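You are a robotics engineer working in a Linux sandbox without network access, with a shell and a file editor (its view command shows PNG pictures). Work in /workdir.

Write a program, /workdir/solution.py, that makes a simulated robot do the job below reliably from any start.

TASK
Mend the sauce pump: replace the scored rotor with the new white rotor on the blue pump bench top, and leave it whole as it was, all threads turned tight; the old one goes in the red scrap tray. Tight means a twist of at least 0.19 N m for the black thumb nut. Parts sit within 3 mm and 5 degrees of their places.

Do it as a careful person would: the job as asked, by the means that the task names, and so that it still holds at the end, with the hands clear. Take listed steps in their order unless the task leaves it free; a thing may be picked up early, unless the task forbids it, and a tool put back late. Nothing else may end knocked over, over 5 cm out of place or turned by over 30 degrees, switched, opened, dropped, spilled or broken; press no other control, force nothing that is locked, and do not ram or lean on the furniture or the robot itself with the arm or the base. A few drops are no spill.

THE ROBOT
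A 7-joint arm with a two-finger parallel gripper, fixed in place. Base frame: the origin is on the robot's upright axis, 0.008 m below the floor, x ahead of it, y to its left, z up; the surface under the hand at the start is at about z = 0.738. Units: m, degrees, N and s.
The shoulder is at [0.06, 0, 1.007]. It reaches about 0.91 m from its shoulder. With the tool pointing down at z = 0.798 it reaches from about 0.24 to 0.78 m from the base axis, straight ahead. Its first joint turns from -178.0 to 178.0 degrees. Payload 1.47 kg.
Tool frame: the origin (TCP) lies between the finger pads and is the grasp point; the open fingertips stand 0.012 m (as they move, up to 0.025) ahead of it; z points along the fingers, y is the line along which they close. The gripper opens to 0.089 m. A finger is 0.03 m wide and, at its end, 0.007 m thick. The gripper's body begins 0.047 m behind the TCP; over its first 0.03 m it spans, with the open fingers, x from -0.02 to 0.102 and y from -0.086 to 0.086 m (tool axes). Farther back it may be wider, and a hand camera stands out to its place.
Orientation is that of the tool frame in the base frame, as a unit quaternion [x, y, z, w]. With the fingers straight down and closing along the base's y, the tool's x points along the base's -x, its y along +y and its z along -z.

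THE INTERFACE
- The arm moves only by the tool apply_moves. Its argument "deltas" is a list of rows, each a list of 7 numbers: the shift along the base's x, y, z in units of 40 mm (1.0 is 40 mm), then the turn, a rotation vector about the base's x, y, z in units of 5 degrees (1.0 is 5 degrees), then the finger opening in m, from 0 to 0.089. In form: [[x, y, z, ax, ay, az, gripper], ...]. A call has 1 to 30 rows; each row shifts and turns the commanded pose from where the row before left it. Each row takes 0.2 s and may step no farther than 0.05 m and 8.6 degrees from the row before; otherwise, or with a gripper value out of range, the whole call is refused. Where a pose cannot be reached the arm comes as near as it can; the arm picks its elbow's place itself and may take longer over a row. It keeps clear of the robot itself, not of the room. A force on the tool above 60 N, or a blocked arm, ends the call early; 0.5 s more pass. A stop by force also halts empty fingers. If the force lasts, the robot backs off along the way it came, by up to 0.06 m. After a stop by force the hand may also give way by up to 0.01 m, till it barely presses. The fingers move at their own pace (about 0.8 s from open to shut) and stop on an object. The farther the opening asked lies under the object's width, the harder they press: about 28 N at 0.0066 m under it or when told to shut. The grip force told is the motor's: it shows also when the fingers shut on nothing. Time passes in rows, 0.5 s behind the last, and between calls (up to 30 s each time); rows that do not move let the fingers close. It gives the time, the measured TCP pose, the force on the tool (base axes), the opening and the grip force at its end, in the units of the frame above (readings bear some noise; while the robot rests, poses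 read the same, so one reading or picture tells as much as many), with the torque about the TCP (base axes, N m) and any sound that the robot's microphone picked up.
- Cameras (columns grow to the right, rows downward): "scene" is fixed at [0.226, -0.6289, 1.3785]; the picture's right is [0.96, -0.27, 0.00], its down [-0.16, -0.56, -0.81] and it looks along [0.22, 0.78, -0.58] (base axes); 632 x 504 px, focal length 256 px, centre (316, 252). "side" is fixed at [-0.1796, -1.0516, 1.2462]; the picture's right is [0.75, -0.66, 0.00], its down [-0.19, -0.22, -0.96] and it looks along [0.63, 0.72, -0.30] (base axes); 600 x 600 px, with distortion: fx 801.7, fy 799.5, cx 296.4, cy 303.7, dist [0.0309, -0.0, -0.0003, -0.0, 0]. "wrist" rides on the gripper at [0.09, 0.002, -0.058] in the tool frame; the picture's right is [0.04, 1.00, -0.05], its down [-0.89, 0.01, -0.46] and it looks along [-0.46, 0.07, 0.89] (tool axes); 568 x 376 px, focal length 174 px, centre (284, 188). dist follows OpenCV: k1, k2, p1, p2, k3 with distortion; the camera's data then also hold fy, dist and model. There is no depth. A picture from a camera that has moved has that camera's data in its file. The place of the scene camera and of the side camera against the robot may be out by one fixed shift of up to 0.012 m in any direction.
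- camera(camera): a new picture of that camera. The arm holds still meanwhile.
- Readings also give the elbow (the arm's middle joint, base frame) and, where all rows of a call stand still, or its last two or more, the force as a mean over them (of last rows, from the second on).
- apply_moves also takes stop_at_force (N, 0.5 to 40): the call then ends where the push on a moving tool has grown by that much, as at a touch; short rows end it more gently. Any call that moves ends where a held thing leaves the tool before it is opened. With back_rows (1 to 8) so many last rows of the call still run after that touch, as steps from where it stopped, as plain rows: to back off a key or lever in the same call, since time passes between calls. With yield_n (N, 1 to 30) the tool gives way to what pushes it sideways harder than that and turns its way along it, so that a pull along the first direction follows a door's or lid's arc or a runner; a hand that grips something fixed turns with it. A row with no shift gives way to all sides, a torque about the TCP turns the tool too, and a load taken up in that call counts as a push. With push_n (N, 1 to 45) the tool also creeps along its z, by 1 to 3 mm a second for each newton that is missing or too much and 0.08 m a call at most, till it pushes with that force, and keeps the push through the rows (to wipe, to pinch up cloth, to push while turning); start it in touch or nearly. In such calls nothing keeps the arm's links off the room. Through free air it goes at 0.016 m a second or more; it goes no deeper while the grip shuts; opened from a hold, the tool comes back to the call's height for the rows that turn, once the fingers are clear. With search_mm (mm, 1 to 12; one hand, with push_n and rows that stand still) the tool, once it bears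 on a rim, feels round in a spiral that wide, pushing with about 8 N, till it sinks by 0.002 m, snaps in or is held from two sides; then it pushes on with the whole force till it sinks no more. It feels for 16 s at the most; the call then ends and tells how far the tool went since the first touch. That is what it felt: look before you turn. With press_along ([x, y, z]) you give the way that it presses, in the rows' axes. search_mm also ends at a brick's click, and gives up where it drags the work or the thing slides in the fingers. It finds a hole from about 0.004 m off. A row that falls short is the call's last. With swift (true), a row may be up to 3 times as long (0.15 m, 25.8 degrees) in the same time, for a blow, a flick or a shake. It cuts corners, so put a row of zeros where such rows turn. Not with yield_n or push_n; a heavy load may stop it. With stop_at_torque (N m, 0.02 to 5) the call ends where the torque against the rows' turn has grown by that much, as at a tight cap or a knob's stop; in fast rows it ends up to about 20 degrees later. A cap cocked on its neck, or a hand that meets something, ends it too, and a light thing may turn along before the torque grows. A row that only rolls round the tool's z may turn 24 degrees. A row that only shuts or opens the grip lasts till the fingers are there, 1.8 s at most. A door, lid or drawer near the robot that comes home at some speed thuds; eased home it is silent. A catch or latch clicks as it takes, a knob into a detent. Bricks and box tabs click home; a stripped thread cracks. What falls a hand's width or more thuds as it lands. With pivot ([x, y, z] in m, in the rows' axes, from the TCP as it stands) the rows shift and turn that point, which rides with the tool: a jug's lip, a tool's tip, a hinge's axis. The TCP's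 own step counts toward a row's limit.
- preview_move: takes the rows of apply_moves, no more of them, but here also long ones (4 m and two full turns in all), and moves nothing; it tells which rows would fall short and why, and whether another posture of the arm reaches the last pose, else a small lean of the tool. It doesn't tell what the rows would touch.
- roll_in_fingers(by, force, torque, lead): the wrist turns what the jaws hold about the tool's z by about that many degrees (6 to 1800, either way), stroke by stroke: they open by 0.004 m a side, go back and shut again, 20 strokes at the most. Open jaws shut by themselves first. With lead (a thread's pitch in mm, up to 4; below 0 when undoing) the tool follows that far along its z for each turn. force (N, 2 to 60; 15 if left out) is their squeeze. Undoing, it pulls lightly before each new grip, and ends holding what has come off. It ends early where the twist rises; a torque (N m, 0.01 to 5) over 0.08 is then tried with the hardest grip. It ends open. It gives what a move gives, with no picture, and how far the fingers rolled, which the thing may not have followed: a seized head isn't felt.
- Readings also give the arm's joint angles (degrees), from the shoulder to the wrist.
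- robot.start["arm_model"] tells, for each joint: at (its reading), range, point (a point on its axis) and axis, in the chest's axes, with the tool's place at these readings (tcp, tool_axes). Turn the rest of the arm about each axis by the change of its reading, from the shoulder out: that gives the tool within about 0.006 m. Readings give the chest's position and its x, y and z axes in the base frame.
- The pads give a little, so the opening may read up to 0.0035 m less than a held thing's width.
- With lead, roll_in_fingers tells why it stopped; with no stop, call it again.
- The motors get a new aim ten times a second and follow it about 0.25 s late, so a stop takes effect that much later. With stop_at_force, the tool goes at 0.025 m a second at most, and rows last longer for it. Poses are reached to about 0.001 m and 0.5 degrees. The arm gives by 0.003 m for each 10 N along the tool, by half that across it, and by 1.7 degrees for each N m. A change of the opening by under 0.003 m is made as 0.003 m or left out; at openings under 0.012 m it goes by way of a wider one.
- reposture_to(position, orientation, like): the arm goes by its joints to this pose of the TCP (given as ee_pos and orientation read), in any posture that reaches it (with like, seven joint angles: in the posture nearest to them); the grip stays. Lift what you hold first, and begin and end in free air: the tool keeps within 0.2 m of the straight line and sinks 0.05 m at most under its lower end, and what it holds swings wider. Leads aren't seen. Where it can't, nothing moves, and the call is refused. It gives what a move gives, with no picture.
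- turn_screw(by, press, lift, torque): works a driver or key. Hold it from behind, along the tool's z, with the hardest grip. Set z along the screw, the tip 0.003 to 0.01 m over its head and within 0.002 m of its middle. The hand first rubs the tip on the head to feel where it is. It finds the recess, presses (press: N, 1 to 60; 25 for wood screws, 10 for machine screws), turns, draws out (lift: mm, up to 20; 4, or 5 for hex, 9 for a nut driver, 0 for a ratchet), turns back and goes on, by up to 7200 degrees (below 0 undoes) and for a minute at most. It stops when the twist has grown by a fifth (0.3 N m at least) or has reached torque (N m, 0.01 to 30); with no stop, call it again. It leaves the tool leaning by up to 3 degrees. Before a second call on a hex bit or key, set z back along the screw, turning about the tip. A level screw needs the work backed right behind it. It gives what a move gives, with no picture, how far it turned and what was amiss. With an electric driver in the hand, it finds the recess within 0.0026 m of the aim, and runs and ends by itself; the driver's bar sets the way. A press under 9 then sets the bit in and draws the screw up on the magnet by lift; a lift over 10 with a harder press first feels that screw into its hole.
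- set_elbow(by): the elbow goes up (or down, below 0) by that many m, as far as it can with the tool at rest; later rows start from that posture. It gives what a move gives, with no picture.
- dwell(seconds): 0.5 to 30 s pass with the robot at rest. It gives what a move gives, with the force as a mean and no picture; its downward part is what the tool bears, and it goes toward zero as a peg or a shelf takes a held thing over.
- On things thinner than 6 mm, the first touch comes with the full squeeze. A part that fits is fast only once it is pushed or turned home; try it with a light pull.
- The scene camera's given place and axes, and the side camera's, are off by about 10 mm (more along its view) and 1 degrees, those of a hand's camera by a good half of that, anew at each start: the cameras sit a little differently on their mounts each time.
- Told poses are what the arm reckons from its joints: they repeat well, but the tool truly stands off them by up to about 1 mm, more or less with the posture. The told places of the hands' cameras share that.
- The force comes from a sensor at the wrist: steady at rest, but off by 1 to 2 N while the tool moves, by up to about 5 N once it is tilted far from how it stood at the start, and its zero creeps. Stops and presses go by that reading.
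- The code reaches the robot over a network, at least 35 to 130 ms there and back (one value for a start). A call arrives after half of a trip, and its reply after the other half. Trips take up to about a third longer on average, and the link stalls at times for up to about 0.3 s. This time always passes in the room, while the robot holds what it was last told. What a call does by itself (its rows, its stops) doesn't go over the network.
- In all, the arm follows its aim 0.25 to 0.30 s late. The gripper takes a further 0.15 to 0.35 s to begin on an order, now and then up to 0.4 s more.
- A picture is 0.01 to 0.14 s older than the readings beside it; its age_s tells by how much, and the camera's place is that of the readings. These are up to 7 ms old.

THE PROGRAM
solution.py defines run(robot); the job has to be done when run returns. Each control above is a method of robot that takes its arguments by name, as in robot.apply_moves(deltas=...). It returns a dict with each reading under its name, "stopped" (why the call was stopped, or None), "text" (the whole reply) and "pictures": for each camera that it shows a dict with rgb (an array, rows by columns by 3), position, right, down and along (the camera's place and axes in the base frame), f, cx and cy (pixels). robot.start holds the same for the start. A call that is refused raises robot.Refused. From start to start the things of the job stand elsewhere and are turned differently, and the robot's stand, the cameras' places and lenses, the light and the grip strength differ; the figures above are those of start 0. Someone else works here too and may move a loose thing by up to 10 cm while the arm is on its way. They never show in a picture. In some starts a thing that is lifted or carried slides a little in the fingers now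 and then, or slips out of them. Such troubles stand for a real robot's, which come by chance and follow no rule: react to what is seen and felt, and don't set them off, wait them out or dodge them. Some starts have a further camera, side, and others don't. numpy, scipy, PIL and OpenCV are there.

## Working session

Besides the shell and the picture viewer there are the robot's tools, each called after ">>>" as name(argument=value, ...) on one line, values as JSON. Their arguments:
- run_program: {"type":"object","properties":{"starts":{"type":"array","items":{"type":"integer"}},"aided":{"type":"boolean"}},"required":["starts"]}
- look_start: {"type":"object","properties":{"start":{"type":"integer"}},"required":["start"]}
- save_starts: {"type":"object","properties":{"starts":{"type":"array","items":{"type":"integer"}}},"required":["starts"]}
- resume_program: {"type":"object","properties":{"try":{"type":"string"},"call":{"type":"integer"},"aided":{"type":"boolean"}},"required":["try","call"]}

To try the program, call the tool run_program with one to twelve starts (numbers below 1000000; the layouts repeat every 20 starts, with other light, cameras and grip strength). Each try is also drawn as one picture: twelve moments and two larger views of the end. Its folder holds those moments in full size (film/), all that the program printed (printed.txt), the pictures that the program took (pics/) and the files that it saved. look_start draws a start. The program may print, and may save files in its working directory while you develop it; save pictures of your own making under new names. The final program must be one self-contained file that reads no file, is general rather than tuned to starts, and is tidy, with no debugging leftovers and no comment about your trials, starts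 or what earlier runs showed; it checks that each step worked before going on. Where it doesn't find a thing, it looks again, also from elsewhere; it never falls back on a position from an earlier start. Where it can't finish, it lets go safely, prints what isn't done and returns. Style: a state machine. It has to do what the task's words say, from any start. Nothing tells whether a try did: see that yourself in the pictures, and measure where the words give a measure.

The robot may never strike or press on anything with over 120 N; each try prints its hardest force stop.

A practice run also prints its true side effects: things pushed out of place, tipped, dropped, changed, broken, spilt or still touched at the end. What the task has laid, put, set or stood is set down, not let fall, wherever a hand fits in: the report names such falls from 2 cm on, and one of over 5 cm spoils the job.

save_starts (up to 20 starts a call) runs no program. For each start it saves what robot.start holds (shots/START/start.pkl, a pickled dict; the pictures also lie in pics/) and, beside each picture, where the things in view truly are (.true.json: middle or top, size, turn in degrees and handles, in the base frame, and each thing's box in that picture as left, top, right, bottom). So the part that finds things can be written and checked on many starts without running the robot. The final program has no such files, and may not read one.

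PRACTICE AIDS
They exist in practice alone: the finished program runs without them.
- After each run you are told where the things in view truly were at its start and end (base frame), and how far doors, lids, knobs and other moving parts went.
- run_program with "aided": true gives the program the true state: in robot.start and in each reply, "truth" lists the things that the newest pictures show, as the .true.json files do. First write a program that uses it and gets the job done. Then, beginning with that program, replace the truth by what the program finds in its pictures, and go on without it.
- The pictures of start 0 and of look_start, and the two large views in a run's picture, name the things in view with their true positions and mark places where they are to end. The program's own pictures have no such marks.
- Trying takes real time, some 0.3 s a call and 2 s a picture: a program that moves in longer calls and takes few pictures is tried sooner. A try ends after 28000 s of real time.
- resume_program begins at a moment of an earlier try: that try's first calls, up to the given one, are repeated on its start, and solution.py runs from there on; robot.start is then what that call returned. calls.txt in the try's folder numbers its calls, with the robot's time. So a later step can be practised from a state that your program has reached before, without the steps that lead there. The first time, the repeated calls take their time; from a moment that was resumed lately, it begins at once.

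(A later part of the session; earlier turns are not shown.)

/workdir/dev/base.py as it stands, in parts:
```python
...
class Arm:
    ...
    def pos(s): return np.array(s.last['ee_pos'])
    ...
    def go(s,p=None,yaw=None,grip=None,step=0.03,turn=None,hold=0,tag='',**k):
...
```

View /workdir/v/a.png

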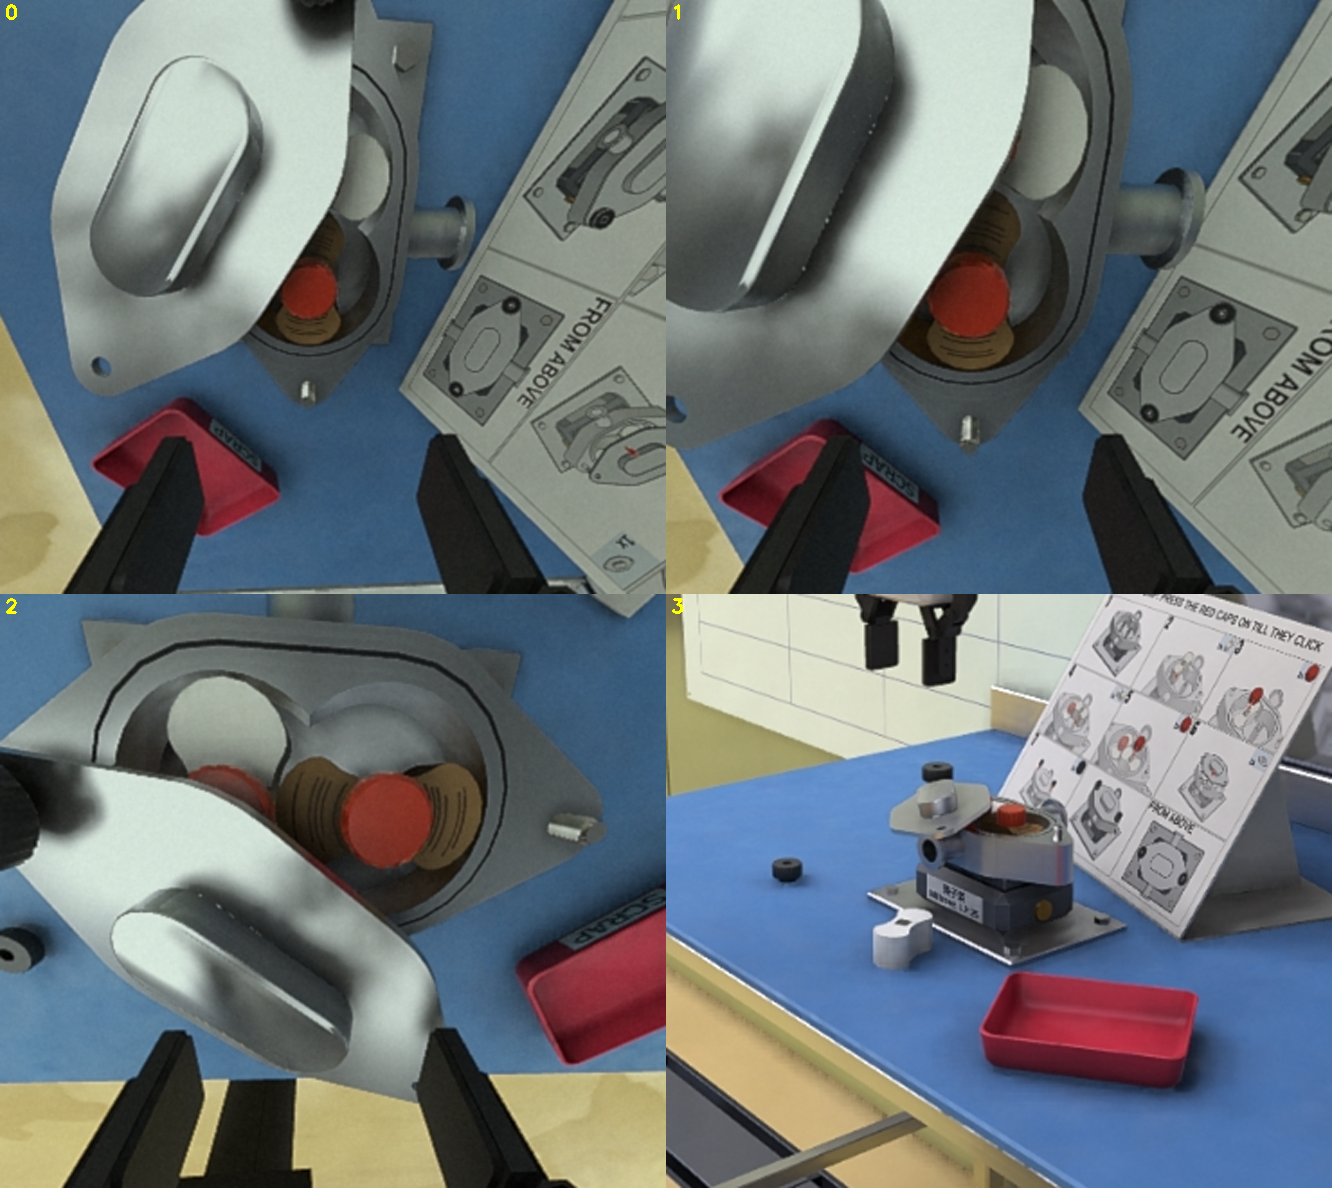

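>>> save_starts(starts=[20,21,22,23,24,25,26,27,28,29,30,31,32,33,34,35,36,37,38,39])

```text
shots/20: start.pkl, pics/000_scene.true.json, pics/000_wrist.true.json, pics/000_side.true.json
shots/21: start.pkl, pics/000_scene.true.json, pics/000_wrist.true.json, pics/000_side.true.json
shots/22: start.pkl, pics/000_scene.true.json, pics/000_wrist.true.json, pics/000_side.true.json
shots/23: start.pkl, pics/000_scene.true.json, pics/000_wrist.true.json, pics/000_side.true.json
shots/24: start.pkl, pics/000_scene.true.json, pics/000_wrist.true.json, pics/000_side.true.json
shots/25: start.pkl, pics/000_scene.true.json, pics/000_wrist.true.json, pics/000_side.true.json
shots/26: start.pkl, pics/000_scene.true.json, pics/000_wrist.true.json, pics/000_side.true.json
shots/27: start.pkl, pics/000_scene.true.json, pics/000_wrist.true.json, pics/000_side.true.json
shots/28: start.pkl, pics/000_scene.true.json, pics/000_wrist.true.json, pics/000_side.true.json
shots/29: start.pkl, pics/000_scene.true.json, pics/000_wrist.true.json, pics/000_side.true.json
shots/30: start.pkl, pics/000_scene.true.json, pics/000_wrist.true.json, pics/000_side.true.json
shots/31: start.pkl, pics/000_scene.true.json, pics/000_wrist.true.json, pics/000_side.true.json
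shots/32: start.pkl, pics/000_scene.true.json, pics/000_wrist.true.json, pics/000_side.true.json
shots/33: start.pkl, pics/000_scene.true.json, pics/000_wrist.true.json, pics/000_side.true.json
shots/34: start.pkl, pics/000_scene.true.json, pics/000_wrist.true.json, pics/000_side.true.json
shots/35: start.pkl, pics/000_scene.true.json, pics/000_wrist.true.json, pics/000_side.true.json
shots/36: start.pkl, pics/000_scene.true.json, pics/000_wrist.true.json, pics/000_side.true.json
shots/37: start.pkl, pics/000_scene.true.json, pics/000_wrist.true.json, pics/000_side.true.json
shots/38: start.pkl, pics/000_scene.true.json, pics/000_wrist.true.json, pics/000_side.true.json
shots/39: start.pkl, pics/000_scene.true.json, pics/000_wrist.true.json, pics/000_side.true.json
```

```bash
cd /workdir; cat > t1.py <<'E'
import pickle, json, numpy as np
from scipy.spatial.transform import Rotation as Rot
def truth(s):
    T={}
    for c in ['scene','wrist','side']:
        try: th=json.load(open(f'shots/{s}/pics/000_{c}.true.json'))['things']
        except: continue
        for t in th:
            l=T.setdefault(t['name'],[])
            if not any(x.get('centre',x.get('top'))==t.get('centre',t.get('top')) for x in l): l.append(t)
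    return T
if __name__=='__main__':
  for s in [x for k in range(20) for x in (k,k+20)]:
    d=pickle.load(open(f'shots/{s}/start.pkl','rb')); T=truth(s)
    sh=np.array(d['chest position'])+np.array(d['chest axes']).T@np.array(d['arm_model']['point'][0])
    R=Rot.from_quat(d['orientation']).as_matrix(); w=d['pictures']['wrist']
    c=np.array(T['pump cover'][0]['centre']); y=np.radians(T['pump cover'][0]['yaw']); M=np.array([[np.cos(y),np.sin(y)],[-np.sin(y),np.cos(y)]])
    r=np.array(T['white rotor'][0]['centre']); t=np.array(T['scrap tray'][0]['top'])
    rad=lambda p: np.hypot(*(p-sh)[:2])
    print(s,sh.round(3),'pump r %.3f rot r %.3f tray r %.3f'%(rad(c),rad(r),rad(t)),'bench %.3f'%(r[2]-.015),'rot',(M@(r-c)[:2]).round(2),T['white rotor'][0]['yaw'],'tray',(M@(t-c)[:2]).round(2),'cam',(R.T@(w['position']-d['ee_pos'])).round(3),'%.0f'%np.degrees(np.arccos((R.T@w['along'])[2])),'f %.0f'%w['f'],'dist' in w, 'dist' in d['pictures']['scene'],'side' in d['pictures'])
E
python3 t1.py
```

```text
0 [0.06  0.    1.007] pump r 0.648 rot r 0.535 tray r 0.637 bench 0.738 rot [ 0.02 -0.12] 20.0 tray [ 0.25 -0.11] cam [ 0.09   0.001 -0.058] 27 f 174 False False True
20 [ 0.06  -0.     1.007] pump r 0.648 rot r 0.535 tray r 0.637 bench 0.738 rot [ 0.02 -0.12] 20.0 tray [ 0.25 -0.11] cam [ 0.089 -0.008 -0.062] 36 f 180 False False True
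1 [0.06  0.    1.007] pump r 0.515 rot r 0.514 tray r 0.399 bench 0.737 rot [ 0.31 -0.11] -119.0 tray [ 0.11 -0.13] cam [ 0.087 -0.    -0.056] 32 f 153 False False True
21 [ 0.06  -0.     1.007] pump r 0.515 rot r 0.514 tray r 0.398 bench 0.737 rot [ 0.31 -0.11] -119.0 tray [ 0.11 -0.13] cam [ 0.092  0.002 -0.059] 31 f 156 False False True
2 [0.06  0.    1.007] pump r 0.631 rot r 0.499 tray r 0.647 bench 0.724 rot [ 0.12 -0.17] 57.0 tray [ 0.22 -0.05] cam [ 0.093  0.001 -0.062] 35 f 156 False False True
22 [0.06  0.    1.007] pump r 0.631 rot r 0.498 tray r 0.647 bench 0.724 rot [ 0.12 -0.17] 57.0 tray [ 0.22 -0.05] cam [ 0.092  0.001 -0.057] 27 f 161 False False True
3 [ 0.06  -0.     1.007] pump r 0.592 rot r 0.726 tray r 0.648 bench 0.731 rot [ 0.38 -0.11] 52.0 tray [ 0.18 -0.02] cam [ 0.086 -0.002 -0.061] 35 f 164 False False True
23 [ 0.06  -0.     1.007] pump r 0.592 rot r 0.726 tray r 0.648 bench 0.731 rot [ 0.38 -0.11] 52.0 tray [ 0.18 -0.02] cam [ 0.087  0.003 -0.061] 33 f 173 False False True
4 [0.06  0.    1.007] pump r 0.643 rot r 0.634 tray r 0.683 bench 0.726 rot [ 0.19 -0.05] 101.0 tray [ 0.35 -0.08] cam [ 0.09  -0.004 -0.062] 31 f 177 False False True
24 [0.06  0.    1.007] pump r 0.643 rot r 0.634 tray r 0.683 bench 0.726 rot [ 0.19 -0.05] 101.0 tray [ 0.35 -0.08] cam [ 0.086 -0.003 -0.057] 35 f 161 False False True
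5 [ 0.06  -0.     1.007] pump r 0.638 rot r 0.751 tray r 0.632 bench 0.725 rot [ 0.34 -0.04] 119.0 tray [ 0.22 -0.1 ] cam [ 0.082  0.002 -0.058] 34 f 172 False False True
25 [ 0.06  -0.     1.007] pump r 0.638 rot r 0.751 tray r 0.632 bench 0.725 rot [ 0.34 -0.04] 119.0 tray [ 0.22 -0.1 ] cam [ 0.091 -0.007 -0.063] 30 f 177 False False True
6 [0.06  0.    1.007] pump r 0.593 rot r 0.422 tray r 0.590 bench 0.739 rot [ 0.06 -0.17] 141.0 tray [ 0.22 -0.03] cam [ 0.092  0.003 -0.059] 35 f 163 False False True
26 [ 0.06  -0.     1.007] pump r 0.593 rot r 0.422 tray r 0.590 bench 0.739 rot [ 0.06 -0.17] 141.0 tray [ 0.22 -0.03] cam [ 0.088 -0.001 -0.06 ] 33 f 173 False False True
7 [0.06  0.    1.007] pump r 0.592 rot r 0.595 tray r 0.504 bench 0.731 rot [ 0.27 -0.12] 99.0 tray [ 0.13 -0.14] cam [ 0.087  0.001 -0.06 ] 28 f 150 False False True
27 [0.06  0.    1.007] pump r 0.592 rot r 0.595 tray r 0.504 bench 0.731 rot [ 0.27 -0.12] 99.0 tray [ 0.13 -0.14] cam [ 0.084  0.004 -0.059] 35 f 156 False False True
8 [0.06  0.    1.007] pump r 0.500 rot r 0.664 tray r 0.450 bench 0.728 rot [ 0.44 -0.01] 73.0 tray [ 0.21 -0.1 ] cam [ 0.091 -0.003 -0.059] 36 f 150 False False True
28 [ 0.06  -0.     1.007] pump r 0.500 rot r 0.663 tray r 0.450 bench 0.728 rot [ 0.44 -0.01] 73.0 tray [ 0.21 -0.1 ] cam [ 0.092 -0.001 -0.061] 28 f 162 False False True
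9 [ 0.06  -0.     1.007] pump r 0.568 rot r 0.550 tray r 0.432 bench 0.724 rot [ 0.14 -0.06] 35.0 tray [ 0.01 -0.14] cam [ 0.085 -0.006 -0.058] 27 f 166 False False True
29 [ 0.06  -0.     1.007] pump r 0.568 rot r 0.550 tray r 0.432 bench 0.724 rot [ 0.14 -0.06] 35.0 tray [ 0.01 -0.14] cam [ 0.091 -0.    -0.058] 30 f 152 False False True
10 [ 0.06  -0.     1.007] pump r 0.632 rot r 0.551 tray r 0.676 bench 0.723 rot [ 0.11 -0.11] -18.0 tray [ 0.33 -0.07] cam [ 0.091 -0.003 -0.059] 34 f 158 False False True
30 [0.06  0.    1.007] pump r 0.631 rot r 0.550 tray r 0.676 bench 0.723 rot [ 0.11 -0.11] -18.0 tray [ 0.33 -0.07] cam [ 0.092  0.004 -0.057] 29 f 163 False False True
11 [0.06  0.    1.007] pump r 0.615 rot r 0.707 tray r 0.574 bench 0.730 rot [ 0.36 -0.02] 81.0 tray [ 0.19 -0.08] cam [ 0.091 -0.004 -0.063] 28 f 150 False False True
31 [ 0.06  -0.     1.007] pump r 0.615 rot r 0.707 tray r 0.574 bench 0.730 rot [ 0.36 -0.02] 81.0 tray [ 0.19 -0.08] cam [ 0.089  0.002 -0.061] 27 f 165 False False True
12 [ 0.06  -0.     1.007] pump r 0.632 rot r 0.669 tray r 0.654 bench 0.736 rot [0.17 0.  ] 131.0 tray [ 0.31 -0.08] cam [ 0.084 -0.002 -0.058] 30 f 170 False False True
32 [0.06  0.    1.007] pump r 0.632 rot r 0.668 tray r 0.654 bench 0.736 rot [0.17 0.  ] 131.0 tray [ 0.31 -0.08] cam [ 0.091 -0.006 -0.057] 27 f 177 False False True
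13 [ 0.06  -0.     1.007] pump r 0.629 rot r 0.465 tray r 0.605 bench 0.740 rot [ 0.19 -0.13] -45.0 tray [0.25 0.01] cam [ 0.091 -0.005 -0.056] 30 f 170 False False True
33 [ 0.06  -0.     1.007] pump r 0.629 rot r 0.465 tray r 0.605 bench 0.740 rot [ 0.19 -0.13] -45.0 tray [0.25 0.01] cam [ 0.088  0.003 -0.061] 35 f 167 False False True
14 [ 0.06  -0.     1.007] pump r 0.578 rot r 0.662 tray r 0.644 bench 0.736 rot [ 0.34 -0.03] 51.0 tray [0.21 0.02] cam [ 0.093 -0.002 -0.062] 35 f 175 False False True
34 [ 0.06  -0.     1.007] pump r 0.578 rot r 0.662 tray r 0.644 bench 0.736 rot [ 0.34 -0.03] 51.0 tray [0.21 0.02] cam [ 0.087  0.002 -0.062] 31 f 163 False False True
15 [ 0.06  -0.     1.007] pump r 0.656 rot r 0.573 tray r 0.707 bench 0.724 rot [ 0.23 -0.16] -174.0 tray [ 0.22 -0.  ] cam [ 0.09   0.004 -0.061] 33 f 172 False False True
35 [0.06  0.    1.007] pump r 0.656 rot r 0.573 tray r 0.707 bench 0.724 rot [ 0.23 -0.16] -174.0 tray [ 0.22 -0.  ] cam [ 0.093 -0.005 -0.059] 32 f 182 False False True
16 [0.06  0.    1.007] pump r 0.617 rot r 0.695 tray r 0.652 bench 0.729 rot [ 0.36 -0.01] -117.0 tray [0.21 0.01] cam [ 0.089 -0.001 -0.058] 32 f 165 False False True
36 [0.06  0.    1.007] pump r 0.618 rot r 0.695 tray r 0.652 bench 0.729 rot [ 0.36 -0.01] -117.0 tray [0.2  0.01] cam [ 0.091 -0.005 -0.056] 27 f 180 False False True
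17 [0.06  0.    1.007] pump r 0.644 rot r 0.679 tray r 0.600 bench 0.736 rot [ 0.37 -0.05] -141.0 tray [ 0.19 -0.06] cam [ 0.09  -0.004 -0.058] 33 f 158 False False True
37 [0.06  0.    1.007] pump r 0.644 rot r 0.679 tray r 0.600 bench 0.736 rot [ 0.37 -0.05] -141.0 tray [ 0.19 -0.06] cam [ 0.09   0.004 -0.057] 29 f 155 False False True
18 [0.06  0.    1.007] pump r 0.649 rot r 0.650 tray r 0.728 bench 0.730 rot [ 0.34 -0.1 ] 72.0 tray [0.22 0.04] cam [ 0.084  0.004 -0.058] 35 f 153 False False True
38 [0.06  0.    1.007] pump r 0.649 rot r 0.650 tray r 0.728 bench 0.730 rot [ 0.34 -0.1 ] 72.0 tray [0.22 0.04] cam [ 0.084  0.001 -0.058] 31 f 166 False False True
19 [ 0.06  -0.     1.007] pump r 0.525 rot r 0.506 tray r 0.653 bench 0.737 rot [ 0.2  -0.09] -147.0 tray [0.26 0.05] cam [ 0.088  0.    -0.061] 32 f 168 False False True
39 [0.06  0.    1.007] pump r 0.525 rot r 0.506 tray r 0.653 bench 0.737 rot [ 0.2  -0.09] -147.0 tray [0.26 0.05] cam [ 0.088  0.003 -0.057] 33 f 174 False False True
```

```bash
cd /workdir; cat > dev/e3.py <<'E'
import time
def run(robot):
    a=Arm(robot)
    n1=np.array([0.696,-0.065,0.849]); n2=np.array([0.687,-0.233,0.849])
    cmd=a.pos.copy(); Rc=a.R.copy()
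    def mv(d,turn=0,hold=0,tilt=(0,0)):
        nonlocal cmd,Rc
        d=np.array(d,float); n=int(max(1,np.ceil(np.linalg.norm(d)/0.03),np.ceil(abs(turn)/8)))
        rows=[[*(d/n/0.04),tilt[0]/n/5,tilt[1]/n/5,turn/n/5,0.05]]*n+[[0]*6+[0.05]]*hold
        a.last=robot.apply_moves(deltas=[[float(v) for v in r] for r in rows])
        cmd=cmd+d; Rc=Rot.from_rotvec([*tilt,turn],degrees=True).as_matrix()@Rc
        e=Rot.from_matrix(a.R@Rc.T).as_rotvec(degrees=True)
        print('d',(d*1000).round(1),turn,hold,'err',((a.pos-cmd)*1000).round(1),e.round(2),a.last['clock'])
    mv([0.15,0.1,-0.1],150)
    mv([0,0,0]); mv([0,0,0],hold=5)
    for k in range(3): mv([0,0,-0.01])
    for k in range(3): mv([0,0,-0.002])
    for k in range(4): mv([0.0003,0,0])
    for k in range(4): mv([0,-0.0003,0])
    for k in range(2): mv([0,0.001,0],hold=3)
    for k in range(2): mv([0,0.02,0],hold=6)
    for k in range(3): mv([0,0,0],turn=20)
    for k in range(3): mv([0,0,0],turn=0.3)
    for k in range(3): mv([0,0,0],tilt=(0.2,0))
    for rep in range(3):
        mv([0.03,0.02,0]); T=cmd.copy(); RT=Rc.copy()
        for k in range(3):
            e=Rot.from_matrix(RT@a.R.T).as_rotvec(degrees=True)
            mv(T-a.pos,turn=e[2],tilt=e[:2]); print('    to target',((a.pos-T)*1000).round(1),Rot.from_matrix(a.R@RT.T).as_rotvec(degrees=True).round(2))
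    print(a.last['text']); print(a.last)
    print(robot.preview_move(deltas=[[5,0,-3,0,0,0,0.05]]))
E
cat dev/base.py dev/e3.py > solution.py
```

```text
(no output)
```

>>> run_program(starts=[0])

```text
start 0: the program ran to its end; ended at 44 s after 43 calls; force stops 0; side effects: none; picture: runs/005_start0/film.png
truly, at the start (base frame, m): white rotor middle [0.569, -0.164, 0.753], turned 20.0 degrees; pump cover middle [0.691, -0.149, 0.845], turned -93.0 degrees; black thumb nut middle [0.696, -0.065, 0.849], turned 20.0 degrees; black thumb nut middle [0.687, -0.233, 0.849], turned 127.0 degrees; scrap tray top [0.564, -0.389, 0.742], turned 124.0 degrees; red scrap tray middle [0.564, -0.389, 0.753], turned 124.0 degrees
truly, at the end (base frame, m): white rotor middle [0.569, -0.164, 0.753], turned 20.0 degrees; pump cover middle [0.691, -0.149, 0.845], turned -93.0 degrees; black thumb nut middle [0.696, -0.065, 0.849], turned 20.0 degrees; black thumb nut middle [0.687, -0.233, 0.849], turned 127.0 degrees; scrap tray top [0.564, -0.389, 0.742], turned 124.0 degrees; leaflet middle [0.932, -0.144, 0.871], turned -111.0 degrees; red scrap tray middle [0.564, -0.389, 0.753], turned 124.0 degrees
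    to target [-0.2  0.7 -0.6] [-0.07  0.17 -0.08]
d [ 0.2 -0.7  0.6] 0.0804346768733574 0 err [ 0.6  0.7 -0.4] [-0.2   0.03 -0.13] 39.8
    to target [ 0.6 -0.5  0.4] [-0.06 -0.3   0.03]
d [-0.6  0.5 -0.4] -0.028467330369489577 0 err [-0.2  1.5 -1.5] [ 0.02  0.04 -0.1 ] 40.7
    to target [-0.8  0.8 -1.1] [0.21 0.01 0.03]
d [30. 20.  0.] 0 0 err [-0.2  0.5 -1.6] [-0.06 -0.1  -0.21] 41.7
d [ 0.2 -0.5  1.6] 0.21351348940713374 0 err [ 0.   0.5 -0.2] [-0.1  -0.3  -0.43] 42.5
    to target [ 0.2 -0.   1.4] [-0.03 -0.21 -0.21]
d [-0.2  0.  -1.4] 0.2140583384842127 0 err [ 0.2  0.8 -0.9] [ 0.05  0.13 -0.02] 43.3
    to target [ 0.2  0.3 -0.7] [0.15 0.43 0.4 ]
d [-0.2 -0.3  0.7] -0.4027297194711885 0 err [ 0.3  0.7 -0.7] [-0.01  0.03 -0.24] 44.1
    to target [ 0.1 -0.1  0.2] [-0.06 -0.1  -0.21]
clock: 44.1
ee_pos: [0.7007, -0.0391, 0.9513]
orientation: [0.964, 0.266, 0.002, -0.004]
force: [0.0, 0.1, 0.2]
torque: [-0.03, 0.03, 0.0]
opening: 0.0501
gripper_force: 0.0
joint angles: [-17.9, 37.7, 22.2, 69.0, -13.3, 75.6, -27.6]
elbow: [0.273, -0.0478, 1.209]
joints allow a turn about the tool's z of: [220.0, -160.0]
chest position: [-0.0, 0.0002, 1.0069]
chest axes: [[1.0, 0.0, 0.0], [0.0, 1.0, 0.0], [0.0, 0.0, 1.0]]
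{'stopped': None, 'text': "clock: 44.1\nee_pos: [0.7007, -0.0391, 0.9513]\norientation: [0.964, 0.266, 0.002, -0.004]\nforce: [0.0, 0.1, 0.2]\ntorque: [-0.03, 0.03, 0.0]\nopening: 0.0501\ngripper_force: 0.0\njoint angles: [-17.9, 37.7, 22.2, 69.0, -13.3, 75.6, -27.6]\nelbow: [0.273, -0.0478, 1.209]\njoints allow a turn about the tool's z of: [220.0, -160.0]\nchest position: [-0.0, 0.0002, 1.0069]\nchest axes: [[1.0, 0.0, 0.0], [0.0, 1.0, 0.0], [0.0, 0.0, 1.0]]", 'clock': 44.1, 'ee_pos': [0.7007, -0.0391, 0.9513], 'orientation': [0.964, 0.266, 0.002, -0.004], 'force': [0.0, 0.1, 0.2], 'torque': [-0.03, 0.03, 0.0], 'opening': 0.0501, 'gripper_force': 0.0, 'joint angles': [-17.9, 37.7, 22.2, 69.0, -13.3, 75.6, -27.6], 'elbow': [0.273, -0.0478, 1.209], "joints allow a turn about the tool's z of": [220.0, -160.0], 'chest position': [-0.0, 0.0002, 1.0069], 'chest axes': [[1.0, 0.0, 0.0], [0.0, 1.0, 0.0], [0.0, 0.0, 1.0]], 'pictures': {}}
{'stopped': None, 'text': 'would fall short: row 1 (row 1: the arm is stretched; short by 0.156 m and 0.0 degrees; no clear posture reaches the last pose from here)', 'would fall short': 'row 1 (row 1: the arm is stretched; short by 0.156 m and 0.0 degrees; no clear posture reaches the last pose from here)', 'pictures': {}}
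```

```bash
cd /workdir; cat runs/004*/printed.txt
```

```text
cat: 'runs/004*/printed.txt': No such file or directory
```

```bash
cd /workdir; head -34 runs/005*/printed.txt | cut -c1-120
```

```text
d [ 150.  100. -100.] 150 0 err [ 0.6  0.8 -0.6] [-0.22  0.06 -0.27] 4.4
d [0. 0. 0.] 0 0 err [ 0.4  1.2 -0.6] [-0.22  0.06 -0.13] 5.2
d [0. 0. 0.] 0 5 err [ 0.4  1.1 -0.6] [-0.22  0.06 -0.13] 7.0
d [  0.   0. -10.] 0 0 err [ 0.4  0.3 -0.8] [-0.08  0.14 -0.13] 7.8
d [  0.   0. -10.] 0 0 err [ 0.3  1.1 -0.7] [-0.08  0.14 -0.13] 8.6
d [  0.   0. -10.] 0 0 err [ 0.1  1.3 -0.5] [-0.22  0.06 -0.13] 9.4
d [ 0.  0. -2.] 0 0 err [ 0.8  1.1 -0.8] [-0.22  0.06 -0.13] 10.2
d [ 0.  0. -2.] 0 0 err [ 0.9  0.9 -0.8] [-0.22  0.06 -0.13] 11.0
d [ 0.  0. -2.] 0 0 err [ 0.9  1.  -1.1] [-0.08  0.14 -0.13] 11.8
d [0.3 0.  0. ] 0 0 err [ 0.7  1.  -0.8] [-0.22  0.06 -0.13] 12.6
d [0.3 0.  0. ] 0 0 err [ 0.3  1.  -0.9] [-0.22  0.06 -0.13] 13.4
d [0.3 0.  0. ] 0 0 err [ 0.1  1.  -0.9] [-0.22  0.06 -0.13] 14.2
d [0.3 0.  0. ] 0 0 err [ 0.6  0.7 -0.7] [-0.22  0.06 -0.13] 15.0
d [ 0.  -0.3  0. ] 0 0 err [ 0.5  1.  -0.8] [-0.22  0.06 -0.13] 15.8
d [ 0.  -0.3  0. ] 0 0 err [ 0.5  1.3 -0.8] [-0.22  0.06 -0.13] 16.6
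d [ 0.  -0.3  0. ] 0 0 err [ 0.2  0.6 -0.8] [-0.22  0.06 -0.13] 17.4
d [ 0.  -0.3  0. ] 0 0 err [ 0.3  1.  -0.7] [-0.22  0.06 -0.13] 18.2
d [0. 1. 0.] 0 3 err [ 0.6  1.2 -0.7] [-0.22  0.06 -0.13] 19.6
d [0. 1. 0.] 0 3 err [ 0.   1.2 -0.8] [-0.22  0.06 -0.13] 21.0
d [ 0. 20.  0.] 0 6 err [-0.1  0.8 -0.7] [-0.22  0.06 -0.13] 23.0
d [ 0. 20.  0.] 0 6 err [ 0.3  0.7 -0.2] [-0.22  0.06 -0.13] 25.0
d [0. 0. 0.] 20 0 err [ 0.   0.5 -1.2] [-0.23  0.02  0.02] 26.5
d [0. 0. 0.] 20 0 err [ 0.1  0.8 -0.7] [-0.34 -0.03  0.1 ] 27.6
d [0. 0. 0.] 20 0 err [ 0.1  1.  -0.8] [-0.3  -0.2   0.02] 28.9
d [0. 0. 0.] 0.3 0 err [ 0.1  1.  -0.7] [-0.3  -0.2   0.19] 29.6
d [0. 0. 0.] 0.3 0 err [ 0.1  1.  -0.8] [-0.22 -0.06 -0.22] 30.4
d [0. 0. 0.] 0.3 0 err [ 0.1  1.  -0.8] [-0.19 -0.17 -0.05] 31.2
d [0. 0. 0.] 0 0 err [ 0.   0.7 -0.9] [ 0.11 -0.27  0.06] 32.0
d [0. 0. 0.] 0 0 err [ 0.   0.9 -0.7] [-0.09 -0.27  0.06] 32.9
d [0. 0. 0.] 0 0 err [ 0.2  0.9 -0.8] [-0.16  0.12 -0.05] 33.6
d [30. 20.  0.] 0 0 err [ 0.6  1.2 -1.1] [-0.19  0.23 -0.05] 34.8
d [-0.6 -1.2  1.1] 0.04684061795922091 0 err [0.7 1.  0.1] [-0.08 -0.17  0.01] 35.6
    to target [ 0.1 -0.2  1.2] [ 0.1  -0.4   0.06]
d [-0.1  0.2 -1.2] -0.06027784847897312 0 err [ 0.7  0.7 -0.2] [ 0.23 -0.03 -0.03] 36.4
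```

```bash
cd /workdir; cat > dev/e4.py <<'E'
def run(robot):
    a=Arm(robot)
    n2=np.array([0.687,-0.233,0.849])
    a.go([0.69,-0.149,1.0],turn=87)
    a.go([0.69,-0.149,0.89])
    out=[]
    def mv(d,turn=0,tilt=(0,0)):
        d=np.array(d,float)
        if turn is not None: a.last=robot.apply_moves(deltas=[[float(v) for v in [*(d/0.04),tilt[0]/5,tilt[1]/5,turn/5,0.089]]])
        p=dict(robot.camera(camera='wrist')['pictures']['wrist']); p['ee_pos']=a.last['ee_pos']; p['orientation']=a.last['orientation']; p['d']=d; p['rot']=[*tilt,turn or 0]; p['J']=a.last['joint angles']
        out.append(p)
    mv([0,0,0],None); mv([0,0,0],None); mv([0,0,0]); mv([0,0,0])
    for k in range(4): mv([0.0003,0,0])
    for k in range(4): mv([0,-0.0003,0])
    for k in range(4): mv([0.001*(-1)**k,0,0])
    for k in range(4): mv([0,0,0],turn=0.2*(-1)**k)
    for k in range(4): mv([0,0,0.0015*(-1)**k],tilt=(0.2*(-1)**k,0))
    for k in range(4):
        a.last=robot.apply_moves(deltas=[[0.5*(-1)**k,0.3,0.5,0,0,1,0.089]])
        mv([-0.02*(-1)**k,-0.012,-0.02],turn=-5); out[-1]['d']=np.zeros(3); out[-1]['rot']=[0,0,0]
    pickle.dump(out,open('jit.pkl','wb'))
E
cat dev/base.py dev/e4.py > solution.py
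```

```text
(no output)
```

>>> run_program(starts=[0], aided=true)

```text
start 0: the program ran to its end; ended at 36 s after 60 calls; force stops 0; side effects: none; picture: runs/006_start0/film.png
truly, at the start (base frame, m): white rotor middle [0.569, -0.164, 0.753], turned 20.0 degrees; pump cover middle [0.691, -0.149, 0.845], turned -93.0 degrees; black thumb nut middle [0.696, -0.065, 0.849], turned 20.0 degrees; black thumb nut middle [0.687, -0.233, 0.849], turned 127.0 degrees; scrap tray top [0.564, -0.389, 0.742], turned 124.0 degrees; red scrap tray middle [0.564, -0.389, 0.753], turned 124.0 degrees
truly, at the end (base frame, m): white rotor middle [0.569, -0.164, 0.753], turned 20.0 degrees; pump cover middle [0.691, -0.149, 0.845], turned -93.0 degrees; black thumb nut middle [0.696, -0.065, 0.849], turned 20.0 degrees; black thumb nut middle [0.687, -0.233, 0.849], turned 127.0 degrees; scrap tray top [0.564, -0.389, 0.742], turned 124.0 degrees; leaflet middle [0.932, -0.144, 0.871], turned -111.0 degrees; red scrap tray middle [0.564, -0.389, 0.753], turned 124.0 degrees
>> go [ 0.69  -0.149  1.   ]  clock: 3.0 | ee_pos: [0.6897, -0.1488, 0.9994] | force: [-0.1, 0.2, -0.2] | torque: [-0.03, -0.01, 0.01] | op: 0.0888 | gf: 0.1 yaw 87.1 tilt -0.1,0.1 J7 83
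>> go [ 0.69  -0.149  0.89 ]  clock: 4.4 | ee_pos: [0.6902, -0.1499, 0.8912] | force: [0.0, 0.2, 0.6] | torque: [-0.03, 0.0, 0.0] | op: 0.0888 | gf: 0.0 yaw 86.9 tilt 0.1,0.1 J7 84
```

```bash
cd /workdir; cat > t2.py <<'E'
import pickle,glob,cv2,numpy as np
from scipy.spatial.transform import Rotation as Rot
from scipy.optimize import least_squares
o=pickle.load(open(sorted(glob.glob('runs/*/jit.pkl'))[-1],'rb'))
def proj(p,X):
    d=X-p['position']; z=d@p['along']; return np.stack([p['cx']+p['f']*(d@p['right'])/z,p['cy']+p['f']*(d@p['down'])/z],-1)
g=[cv2.cvtColor(p['rgb'],cv2.COLOR_RGB2GRAY) for p in o]
P=np.array([[0.687,-0.233,0.858],[0.569,-0.164,0.768],[0.696,-0.065,0.858]])
uv=proj(o[0],P).astype(np.float32)
cmd=np.zeros(3)
for p,im in zip(o,g):
    cmd+=p['d']
    q,st,_=cv2.calcOpticalFlowPyrLK(g[0],im,uv.reshape(-1,1,2),None,winSize=(81,81),maxLevel=1,criteria=(3,50,0.001))
    q2,st,_=cv2.calcOpticalFlowPyrLK(g[0],im,uv.reshape(-1,1,2),None,winSize=(31,31),maxLevel=1,criteria=(3,50,0.001))
    obs=np.array([(q.reshape(-1,2)-uv)[0],(q2.reshape(-1,2)-uv)[1]]); pred=(proj(p,P)-proj(o[0],P))[:2]
    pc=dict(o[0]); pc['position']=o[0]['position']+cmd
    print((cmd*1e3).round(1),p['rot'],'ee-cmd',((np.array(p['ee_pos'])-o[0]['ee_pos']-cmd)*1e3).round(1),'cam-cmd',((p['position']-o[0]['position']-cmd)*1e3).round(1),'obs-pred',(obs-pred).round(2).ravel(),'obs-cmd',(obs-(proj(pc,P)-proj(o[0],P))[:2]).round(2).ravel())
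E
python3 t2.py
```

```text
[0. 0. 0.] [0, 0, 0] ee-cmd [0. 0. 0.] cam-cmd [0. 0. 0.] obs-pred [0. 0. 0. 0.] obs-cmd [0. 0. 0. 0.]
[0. 0. 0.] [0, 0, 0] ee-cmd [0. 0. 0.] cam-cmd [-0.1  0.1 -0.5] obs-pred [-0.28  0.27 -0.11  0.11] obs-cmd [-0.65  0.07 -0.07  0.11]
[0. 0. 0.] [0, 0, 0] ee-cmd [-0.1  0.  -0.7] cam-cmd [ 0.   0.2 -0.1] obs-pred [-0.41  0.1  -0.04  0.1 ] obs-cmd [-0.38 -0.43  0.1  -0.08]
[0. 0. 0.] [0, 0, 0] ee-cmd [-0.1  0.  -0.7] cam-cmd [ 0.   0.2 -0.2] obs-pred [-0.28  0.1  -0.09  0.08] obs-cmd [-0.27 -0.41  0.08 -0.07]
[0.3 0.  0. ] [0, 0, 0] ee-cmd [-0.4  0.  -0.7] cam-cmd [-0.3  0.2 -0.1] obs-pred [-0.42  0.1  -0.03  0.1 ] obs-cmd [-1.03 -0.42 -0.15 -0.07]
[0.6 0.  0. ] [0, 0, 0] ee-cmd [-0.7  0.1 -0.7] cam-cmd [-0.6  0.2 -0.1] obs-pred [-0.33  0.08 -0.04  0.1 ] obs-cmd [-1.56 -0.42 -0.41 -0.06]
[0.9 0.  0. ] [0, 0, 0] ee-cmd [-0.1  0.8 -0.8] cam-cmd [ 0.3  0.9 -0.3] obs-pred [-0.01  0.17 -0.06  0.09] obs-cmd [ 0.59 -1.97  0.6  -0.62]
[1.2 0.  0. ] [0, 0, 0] ee-cmd [-0.4  0.8 -0.8] cam-cmd [-0.1  0.9 -0.3] obs-pred [0.07 0.18 0.01 0.1 ] obs-cmd [-0.18 -1.97  0.33 -0.62]
[ 1.2 -0.3  0. ] [0, 0, 0] ee-cmd [-0.4  1.1 -0.8] cam-cmd [-0.1  1.2 -0.3] obs-pred [0.04 0.18 0.01 0.11] obs-cmd [-0.23 -2.64  0.38 -0.85]
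[ 1.2 -0.6  0. ] [0, 0, 0] ee-cmd [-0.5  0.  -0.9] cam-cmd [-0.4  0.6 -0.2] obs-pred [-0.11  0.55  0.09  0.29] obs-cmd [-1.02 -0.88 -0.05 -0.21]
[ 1.2 -0.9  0. ] [0, 0, 0] ee-cmd [-0.5  0.4 -0.8] cam-cmd [-0.4  1.  -0.2] obs-pred [-0.09  0.6   0.12  0.31] obs-cmd [-1.04 -1.73  0.06 -0.5 ]
[ 1.2 -1.2  0. ] [0, 0, 0] ee-cmd [-0.5  0.8 -0.8] cam-cmd [-0.4  1.3 -0.2] obs-pred [0.08 0.54 0.14 0.28] obs-cmd [-0.9  -2.46  0.14 -0.78]
[ 2.2 -1.2  0. ] [0, 0, 0] ee-cmd [-0.   0.2 -0.6] cam-cmd [0.4 0.8 0.2] obs-pred [-0.55  0.44 -0.12  0.35] obs-cmd [ 0.28 -1.52  0.37 -0.41]
[ 1.2 -1.2  0. ] [0, 0, 0] ee-cmd [-0.2  0.5 -0.7] cam-cmd [ 0.1  0.9 -0.1] obs-pred [-0.5   0.19 -0.08  0.17] obs-cmd [-0.36 -1.92  0.26 -0.6 ]
[ 2.2 -1.2  0. ] [0, 0, 0] ee-cmd [-0.1  0.2 -0.7] cam-cmd [ 0.2  0.5 -0.1] obs-pred [-0.38 -0.11 -0.06  0.09] obs-cmd [ 0.08 -1.37  0.37 -0.37]
[ 1.2 -1.2  0. ] [0, 0, 0] ee-cmd [-0.3  0.7 -0.9] cam-cmd [ 0.1  0.8 -0.4] obs-pred [-0.59  0.03 -0.25  0.05] obs-cmd [-0.46 -1.8   0.2  -0.54]
[ 1.2 -1.2  0. ] [0, 0, 0.2] ee-cmd [-0.1  0.7 -0.8] cam-cmd [ 0.2  0.8 -0.3] obs-pred [-0.55  0.   -0.22  0.05] obs-cmd [-0.15 -1.85  0.32 -0.57]
[ 1.2 -1.2  0. ] [0, 0, -0.2] ee-cmd [-0.1  0.7 -0.9] cam-cmd [ 0.2  0.8 -0.3] obs-pred [-0.68 -0.01 -0.2   0.04] obs-cmd [-0.28 -1.86  0.34 -0.57]
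[ 1.2 -1.2  0. ] [0, 0, 0.2] ee-cmd [-0.1  0.7 -0.9] cam-cmd [ 0.2  0.8 -0.3] obs-pred [-0.54  0.01 -0.27  0.06] obs-cmd [-0.14 -1.84  0.27 -0.55]
[ 1.2 -1.2  0. ] [0, 0, -0.2] ee-cmd [-0.1  0.7 -0.9] cam-cmd [ 0.2  0.9 -0.3] obs-pred [-0.58  0.19 -0.24  0.12] obs-cmd [-0.19 -1.88  0.32 -0.57]
[ 1.2 -1.2  1.5] [0.2, 0, 0] ee-cmd [-0.1  0.6 -0.9] cam-cmd [0.1 0.9 0.1] obs-pred [-0.95  0.3  -0.22  0.33] obs-cmd [-0.74 -1.86  0.11 -0.51]
[ 1.2 -1.2  0. ] [-0.2, 0, 0] ee-cmd [-0.2  0.5 -1. ] cam-cmd [ 0.2  0.9 -0.4] obs-pred [-0.64  0.6  -0.19  0.39] obs-cmd [-0.36 -1.57  0.31 -0.4 ]
[ 1.2 -1.2  1.5] [0.2, 0, 0] ee-cmd [-0.4  0.4 -1.1] cam-cmd [ 0.   0.8 -0. ] obs-pred [-0.85  0.31 -0.23  0.31] obs-cmd [-0.83 -1.64  0.06 -0.45]
[ 1.2 -1.2  0. ] [-0.2, 0, 0] ee-cmd [-0.2  0.6 -1.1] cam-cmd [ 0.1  0.8 -0.6] obs-pred [-0.52  0.4  -0.17  0.24] obs-cmd [-0.44 -1.47  0.32 -0.31]
[ 1.2 -1.2  0. ] [0, 0, 0] ee-cmd [ 0.8  0.7 -0.1] cam-cmd [0.7 1.3 0.9] obs-pred [-0.32  0.2  -0.01  0.2 ] obs-cmd [ 1.89 -2.16  1.31 -0.32]
[ 1.2 -1.2  0. ] [0, 0, 0] ee-cmd [0.5 0.3 0.3] cam-cmd [0.3 0.8 1.4] obs-pred [-0.4   0.4  -0.05  0.3 ] obs-cmd [ 0.98 -0.95  0.58 -0.06]
[ 1.2 -1.2  0. ] [0, 0, 0] ee-cmd [ 0.7  0.8 -0.7] cam-cmd [1.1 1.4 0.2] obs-pred [-1.02  0.21 -0.36  0.23] obs-cmd [ 1.74 -2.27  1.37 -0.23]
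[ 1.2 -1.2  0. ] [0, 0, 0] ee-cmd [-0.  -0.3  0.5] cam-cmd [0.  0.4 1.3] obs-pred [-1.03  0.43 -0.34  0.27] obs-cmd [-0.31  0.05 -0.16  0.38]
```

```bash
cd /workdir; cat > dev/base.py <<'E'
import numpy as np, pickle
from scipy.spatial.transform import Rotation as Rot

def down(yaw):
    c,s=np.cos(np.radians(yaw)),np.sin(np.radians(yaw))
    return np.array([[-c,-s,0],[-s,c,0],[0,0,-1.]]).T
def wrap(a,p=360): return (a+p/2)%p-p/2
def tip(w): return 0.012+np.sqrt(0.055**2-(0.035465-(0.0889-w)/2)**2)-0.04204
def unit(a): return np.array([np.cos(np.radians(a)),np.sin(np.radians(a)),0])

class Arm:
    def __init__(s,robot):
        s.r=robot; s.last=robot.start if 'ee_pos' in robot.start and robot.start['clock']==0 else robot.dwell(seconds=0.5)
        s.grip=s.last['opening'] if s.last['gripper_force']<3 else 0; s.n=0
        s.grip=min(s.grip,0.089)
        s.sync(); s.quiet=False
    def sync(s): s.aim=s.pos; s.aimR=s.R
    @property
    def pos(s): return np.array(s.last['ee_pos'])
    @property
    def R(s): return Rot.from_quat(s.last['orientation']).as_matrix()
    @property
    def yaw(s):
        x=s.R[:,0]; return np.degrees(np.arctan2(-x[1],-x[0]))
    @property
    def j7(s): return s.last['joint angles'][6]
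    @property
    def F(s): return np.array(s.last.get('mean force',s.last['force']))
    def take(s,rep,tag=''):
        s.last=rep
        t=rep['text'].split('\n')
        t=[l for l in t if not l.startswith(('chest','elbow','joints allow','orientation','joint angles','clock','ee_pos','force','torque','opening','gripper_f','mean force'))]
        z=s.R[:,2]
        if not s.quiet: print('>> %.0f'%rep['clock'],tag,(s.pos*1e3).round(1),'F',s.F.round(1),'T',rep['torque'],'op %.1f/%.0f'%(rep['opening']*1e3,rep['gripper_force']),'yaw %.1f tilt %.1f,%.1f J7 %.0f'%(s.yaw,np.degrees(z[0]),np.degrees(z[1]),s.j7),' | '.join(t)[:200])
        return rep
    def rows(s,rows,tag='',**k):
        rep=s.take(s.r.apply_moves(deltas=[[float(v) for v in r] for r in rows],**k),tag)
        if rep['stopped'] or 'push_n' in k or 'yield_n' in k: s.sync()
        else:
            for r in rows:
                s.aim=s.aim+np.array(r[:3])*0.04; s.aimR=Rot.from_rotvec(np.array(r[3:6])*5,degrees=True).as_matrix()@s.aimR
            if np.linalg.norm(s.F)<2.5:
                s.aim=s.aim+0.4*(s.pos-s.aim)
                s.aimR=Rot.from_rotvec(0.4*Rot.from_matrix(s.R@s.aimR.T).as_rotvec()).as_matrix()@s.aimR
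        return rep
    def go(s,p=None,yaw=None,grip=None,step=0.03,turn=None,hold=0,tag='',**k):
        p=s.aim if p is None else np.array(p,float)
        if grip is not None: s.grip=grip
        x=s.aimR[:,0]; y0=np.degrees(np.arctan2(-x[1],-x[0]))
        if turn is None:
            turn=0 if yaw is None else wrap(yaw-y0)
            if s.j7-turn>165: turn+=360
            if s.j7-turn<-165: turn-=360
        tilt=Rot.from_matrix(down(y0)@s.aimR.T).as_rotvec(degrees=True)
        d=p-s.aim
        n=int(max(1,np.ceil(np.linalg.norm(d)/step),np.ceil(abs(turn)/8)))
        rows=[[*(d/n/0.04),0,0,turn/n/5,s.grip] for i in range(n)]
        rows[0][3]+=tilt[0]/5; rows[0][4]+=tilt[1]/5
        rows+=[[0]*6+[s.grip]]*hold
        for i in range(0,len(rows),30):
            rep=s.rows(rows[i:i+30],tag=f'go {tag}',**k)
            if rep['stopped']: break
        return rep
    def up(s,dz,**k): return s.go(s.aim+[0,0,dz],**k)
    def jaws(s,w,hold=3):
        s.grip=w; return s.rows([[0]*6+[w]]*hold,'jaws')
    def roll(s,by,per=22,**k):
        n=int(np.ceil(abs(by)/per)); ax=-s.aimR[:,2]
        return s.rows([[0,0,0,*(ax*by/n/5),s.grip]]*n+[[0]*6+[s.grip]]*2,f'roll {by:.0f}',**k)
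    def cam(s,name='wrist',tag=''):
        rep=s.r.camera(camera=name)
        s.n+=1
        d=dict(rep['pictures'][name]); d['truth']=rep.get('truth'); d['ee_pos']=s.last['ee_pos']; d['orientation']=s.last['orientation']; d['opening']=s.last['opening']
        pickle.dump(d,open(f'p_{tag or s.n}.pkl','wb'))
        s.truth=rep.get('truth') or []
        if not s.quiet: print('cam',name,tag,'; '.join(f"{t['name'].split()[-1]} {t.get('centre')} y{t.get('yaw'):.0f} t{t.get('tilt')}".replace(', ',',') for t in s.truth if 'tray' not in t['name'] and 'leaf' not in t['name']))
        return rep

def unscrew(a,n,z0):
    a.go([n[0],n[1],z0+0.19],turn=a.j7-140,grip=0.045)
    z=n[2]+0.0185
    for k in range(12):
        a.go([n[0],n[1],z],step=0.015)
        a.jaws(0)
        a.up(0.001)
        a.roll(a.j7+150)
        z+=0.001
        if k>=2:
            r=a.up(0.007,step=0.002,stop_at_force=4,tag='pull')
            if not r['stopped']: a.up(0.05); return True
            a.go([n[0],n[1],z])
        a.jaws(0.04,1)
        a.roll(a.j7-150)
    raise SystemExit('stuck')
def put(a,xy,z0,zc,opening,yaw=None,turn=None):
    a.go([*xy,z0+0.19],yaw=yaw,turn=turn)
    a.go([*xy,zc+0.008])
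    a.up(-0.02,step=0.002,stop_at_force=3,tag='touch')
    a.jaws(opening,1)
    a.go([*xy,z0+0.19])
E
cat > dev/e5.py <<'E'
def run(robot):
    a=Arm(robot); z0=0.738
    c=np.array([0.691,-0.149,0.845]); n1=np.array([0.696,-0.065,0.849]); n2=np.array([0.687,-0.233,0.849])
    a.go([c[0],c[1],1.0],turn=87)
    unscrew(a,n2,z0)
    put(a,[0.58,0.03],z0,z0+0.028,0.05,turn=a.j7)
    unscrew(a,n1,z0)
    put(a,[0.66,0.03],z0,z0+0.028,0.05,turn=a.j7)
    a.go([c[0],c[1],0.93],yaw=-93,grip=0.055)
    a.cam(tag='c')
    a.go([c[0],c[1],0.867])
    a.jaws(0)
    r=a.up(0.025,step=0.004,stop_at_force=12,hold=3)
    a.cam(tag='d')
    if r['stopped']: return
    a.up(0.04,hold=3)
    a.cam(tag='e')
    put(a,[0.62,0.13],z0,z0+0.033,0.055,yaw=177)
    a.go([c[0],c[1]-0.08,0.93],yaw=-93,grip=0.089)
    a.cam(tag='f')
    a.go([c[0],c[1]-0.08,0.88])
    a.cam(tag='g')
E
cat dev/base.py dev/e5.py > solution.py
```

```text
(no output)
```

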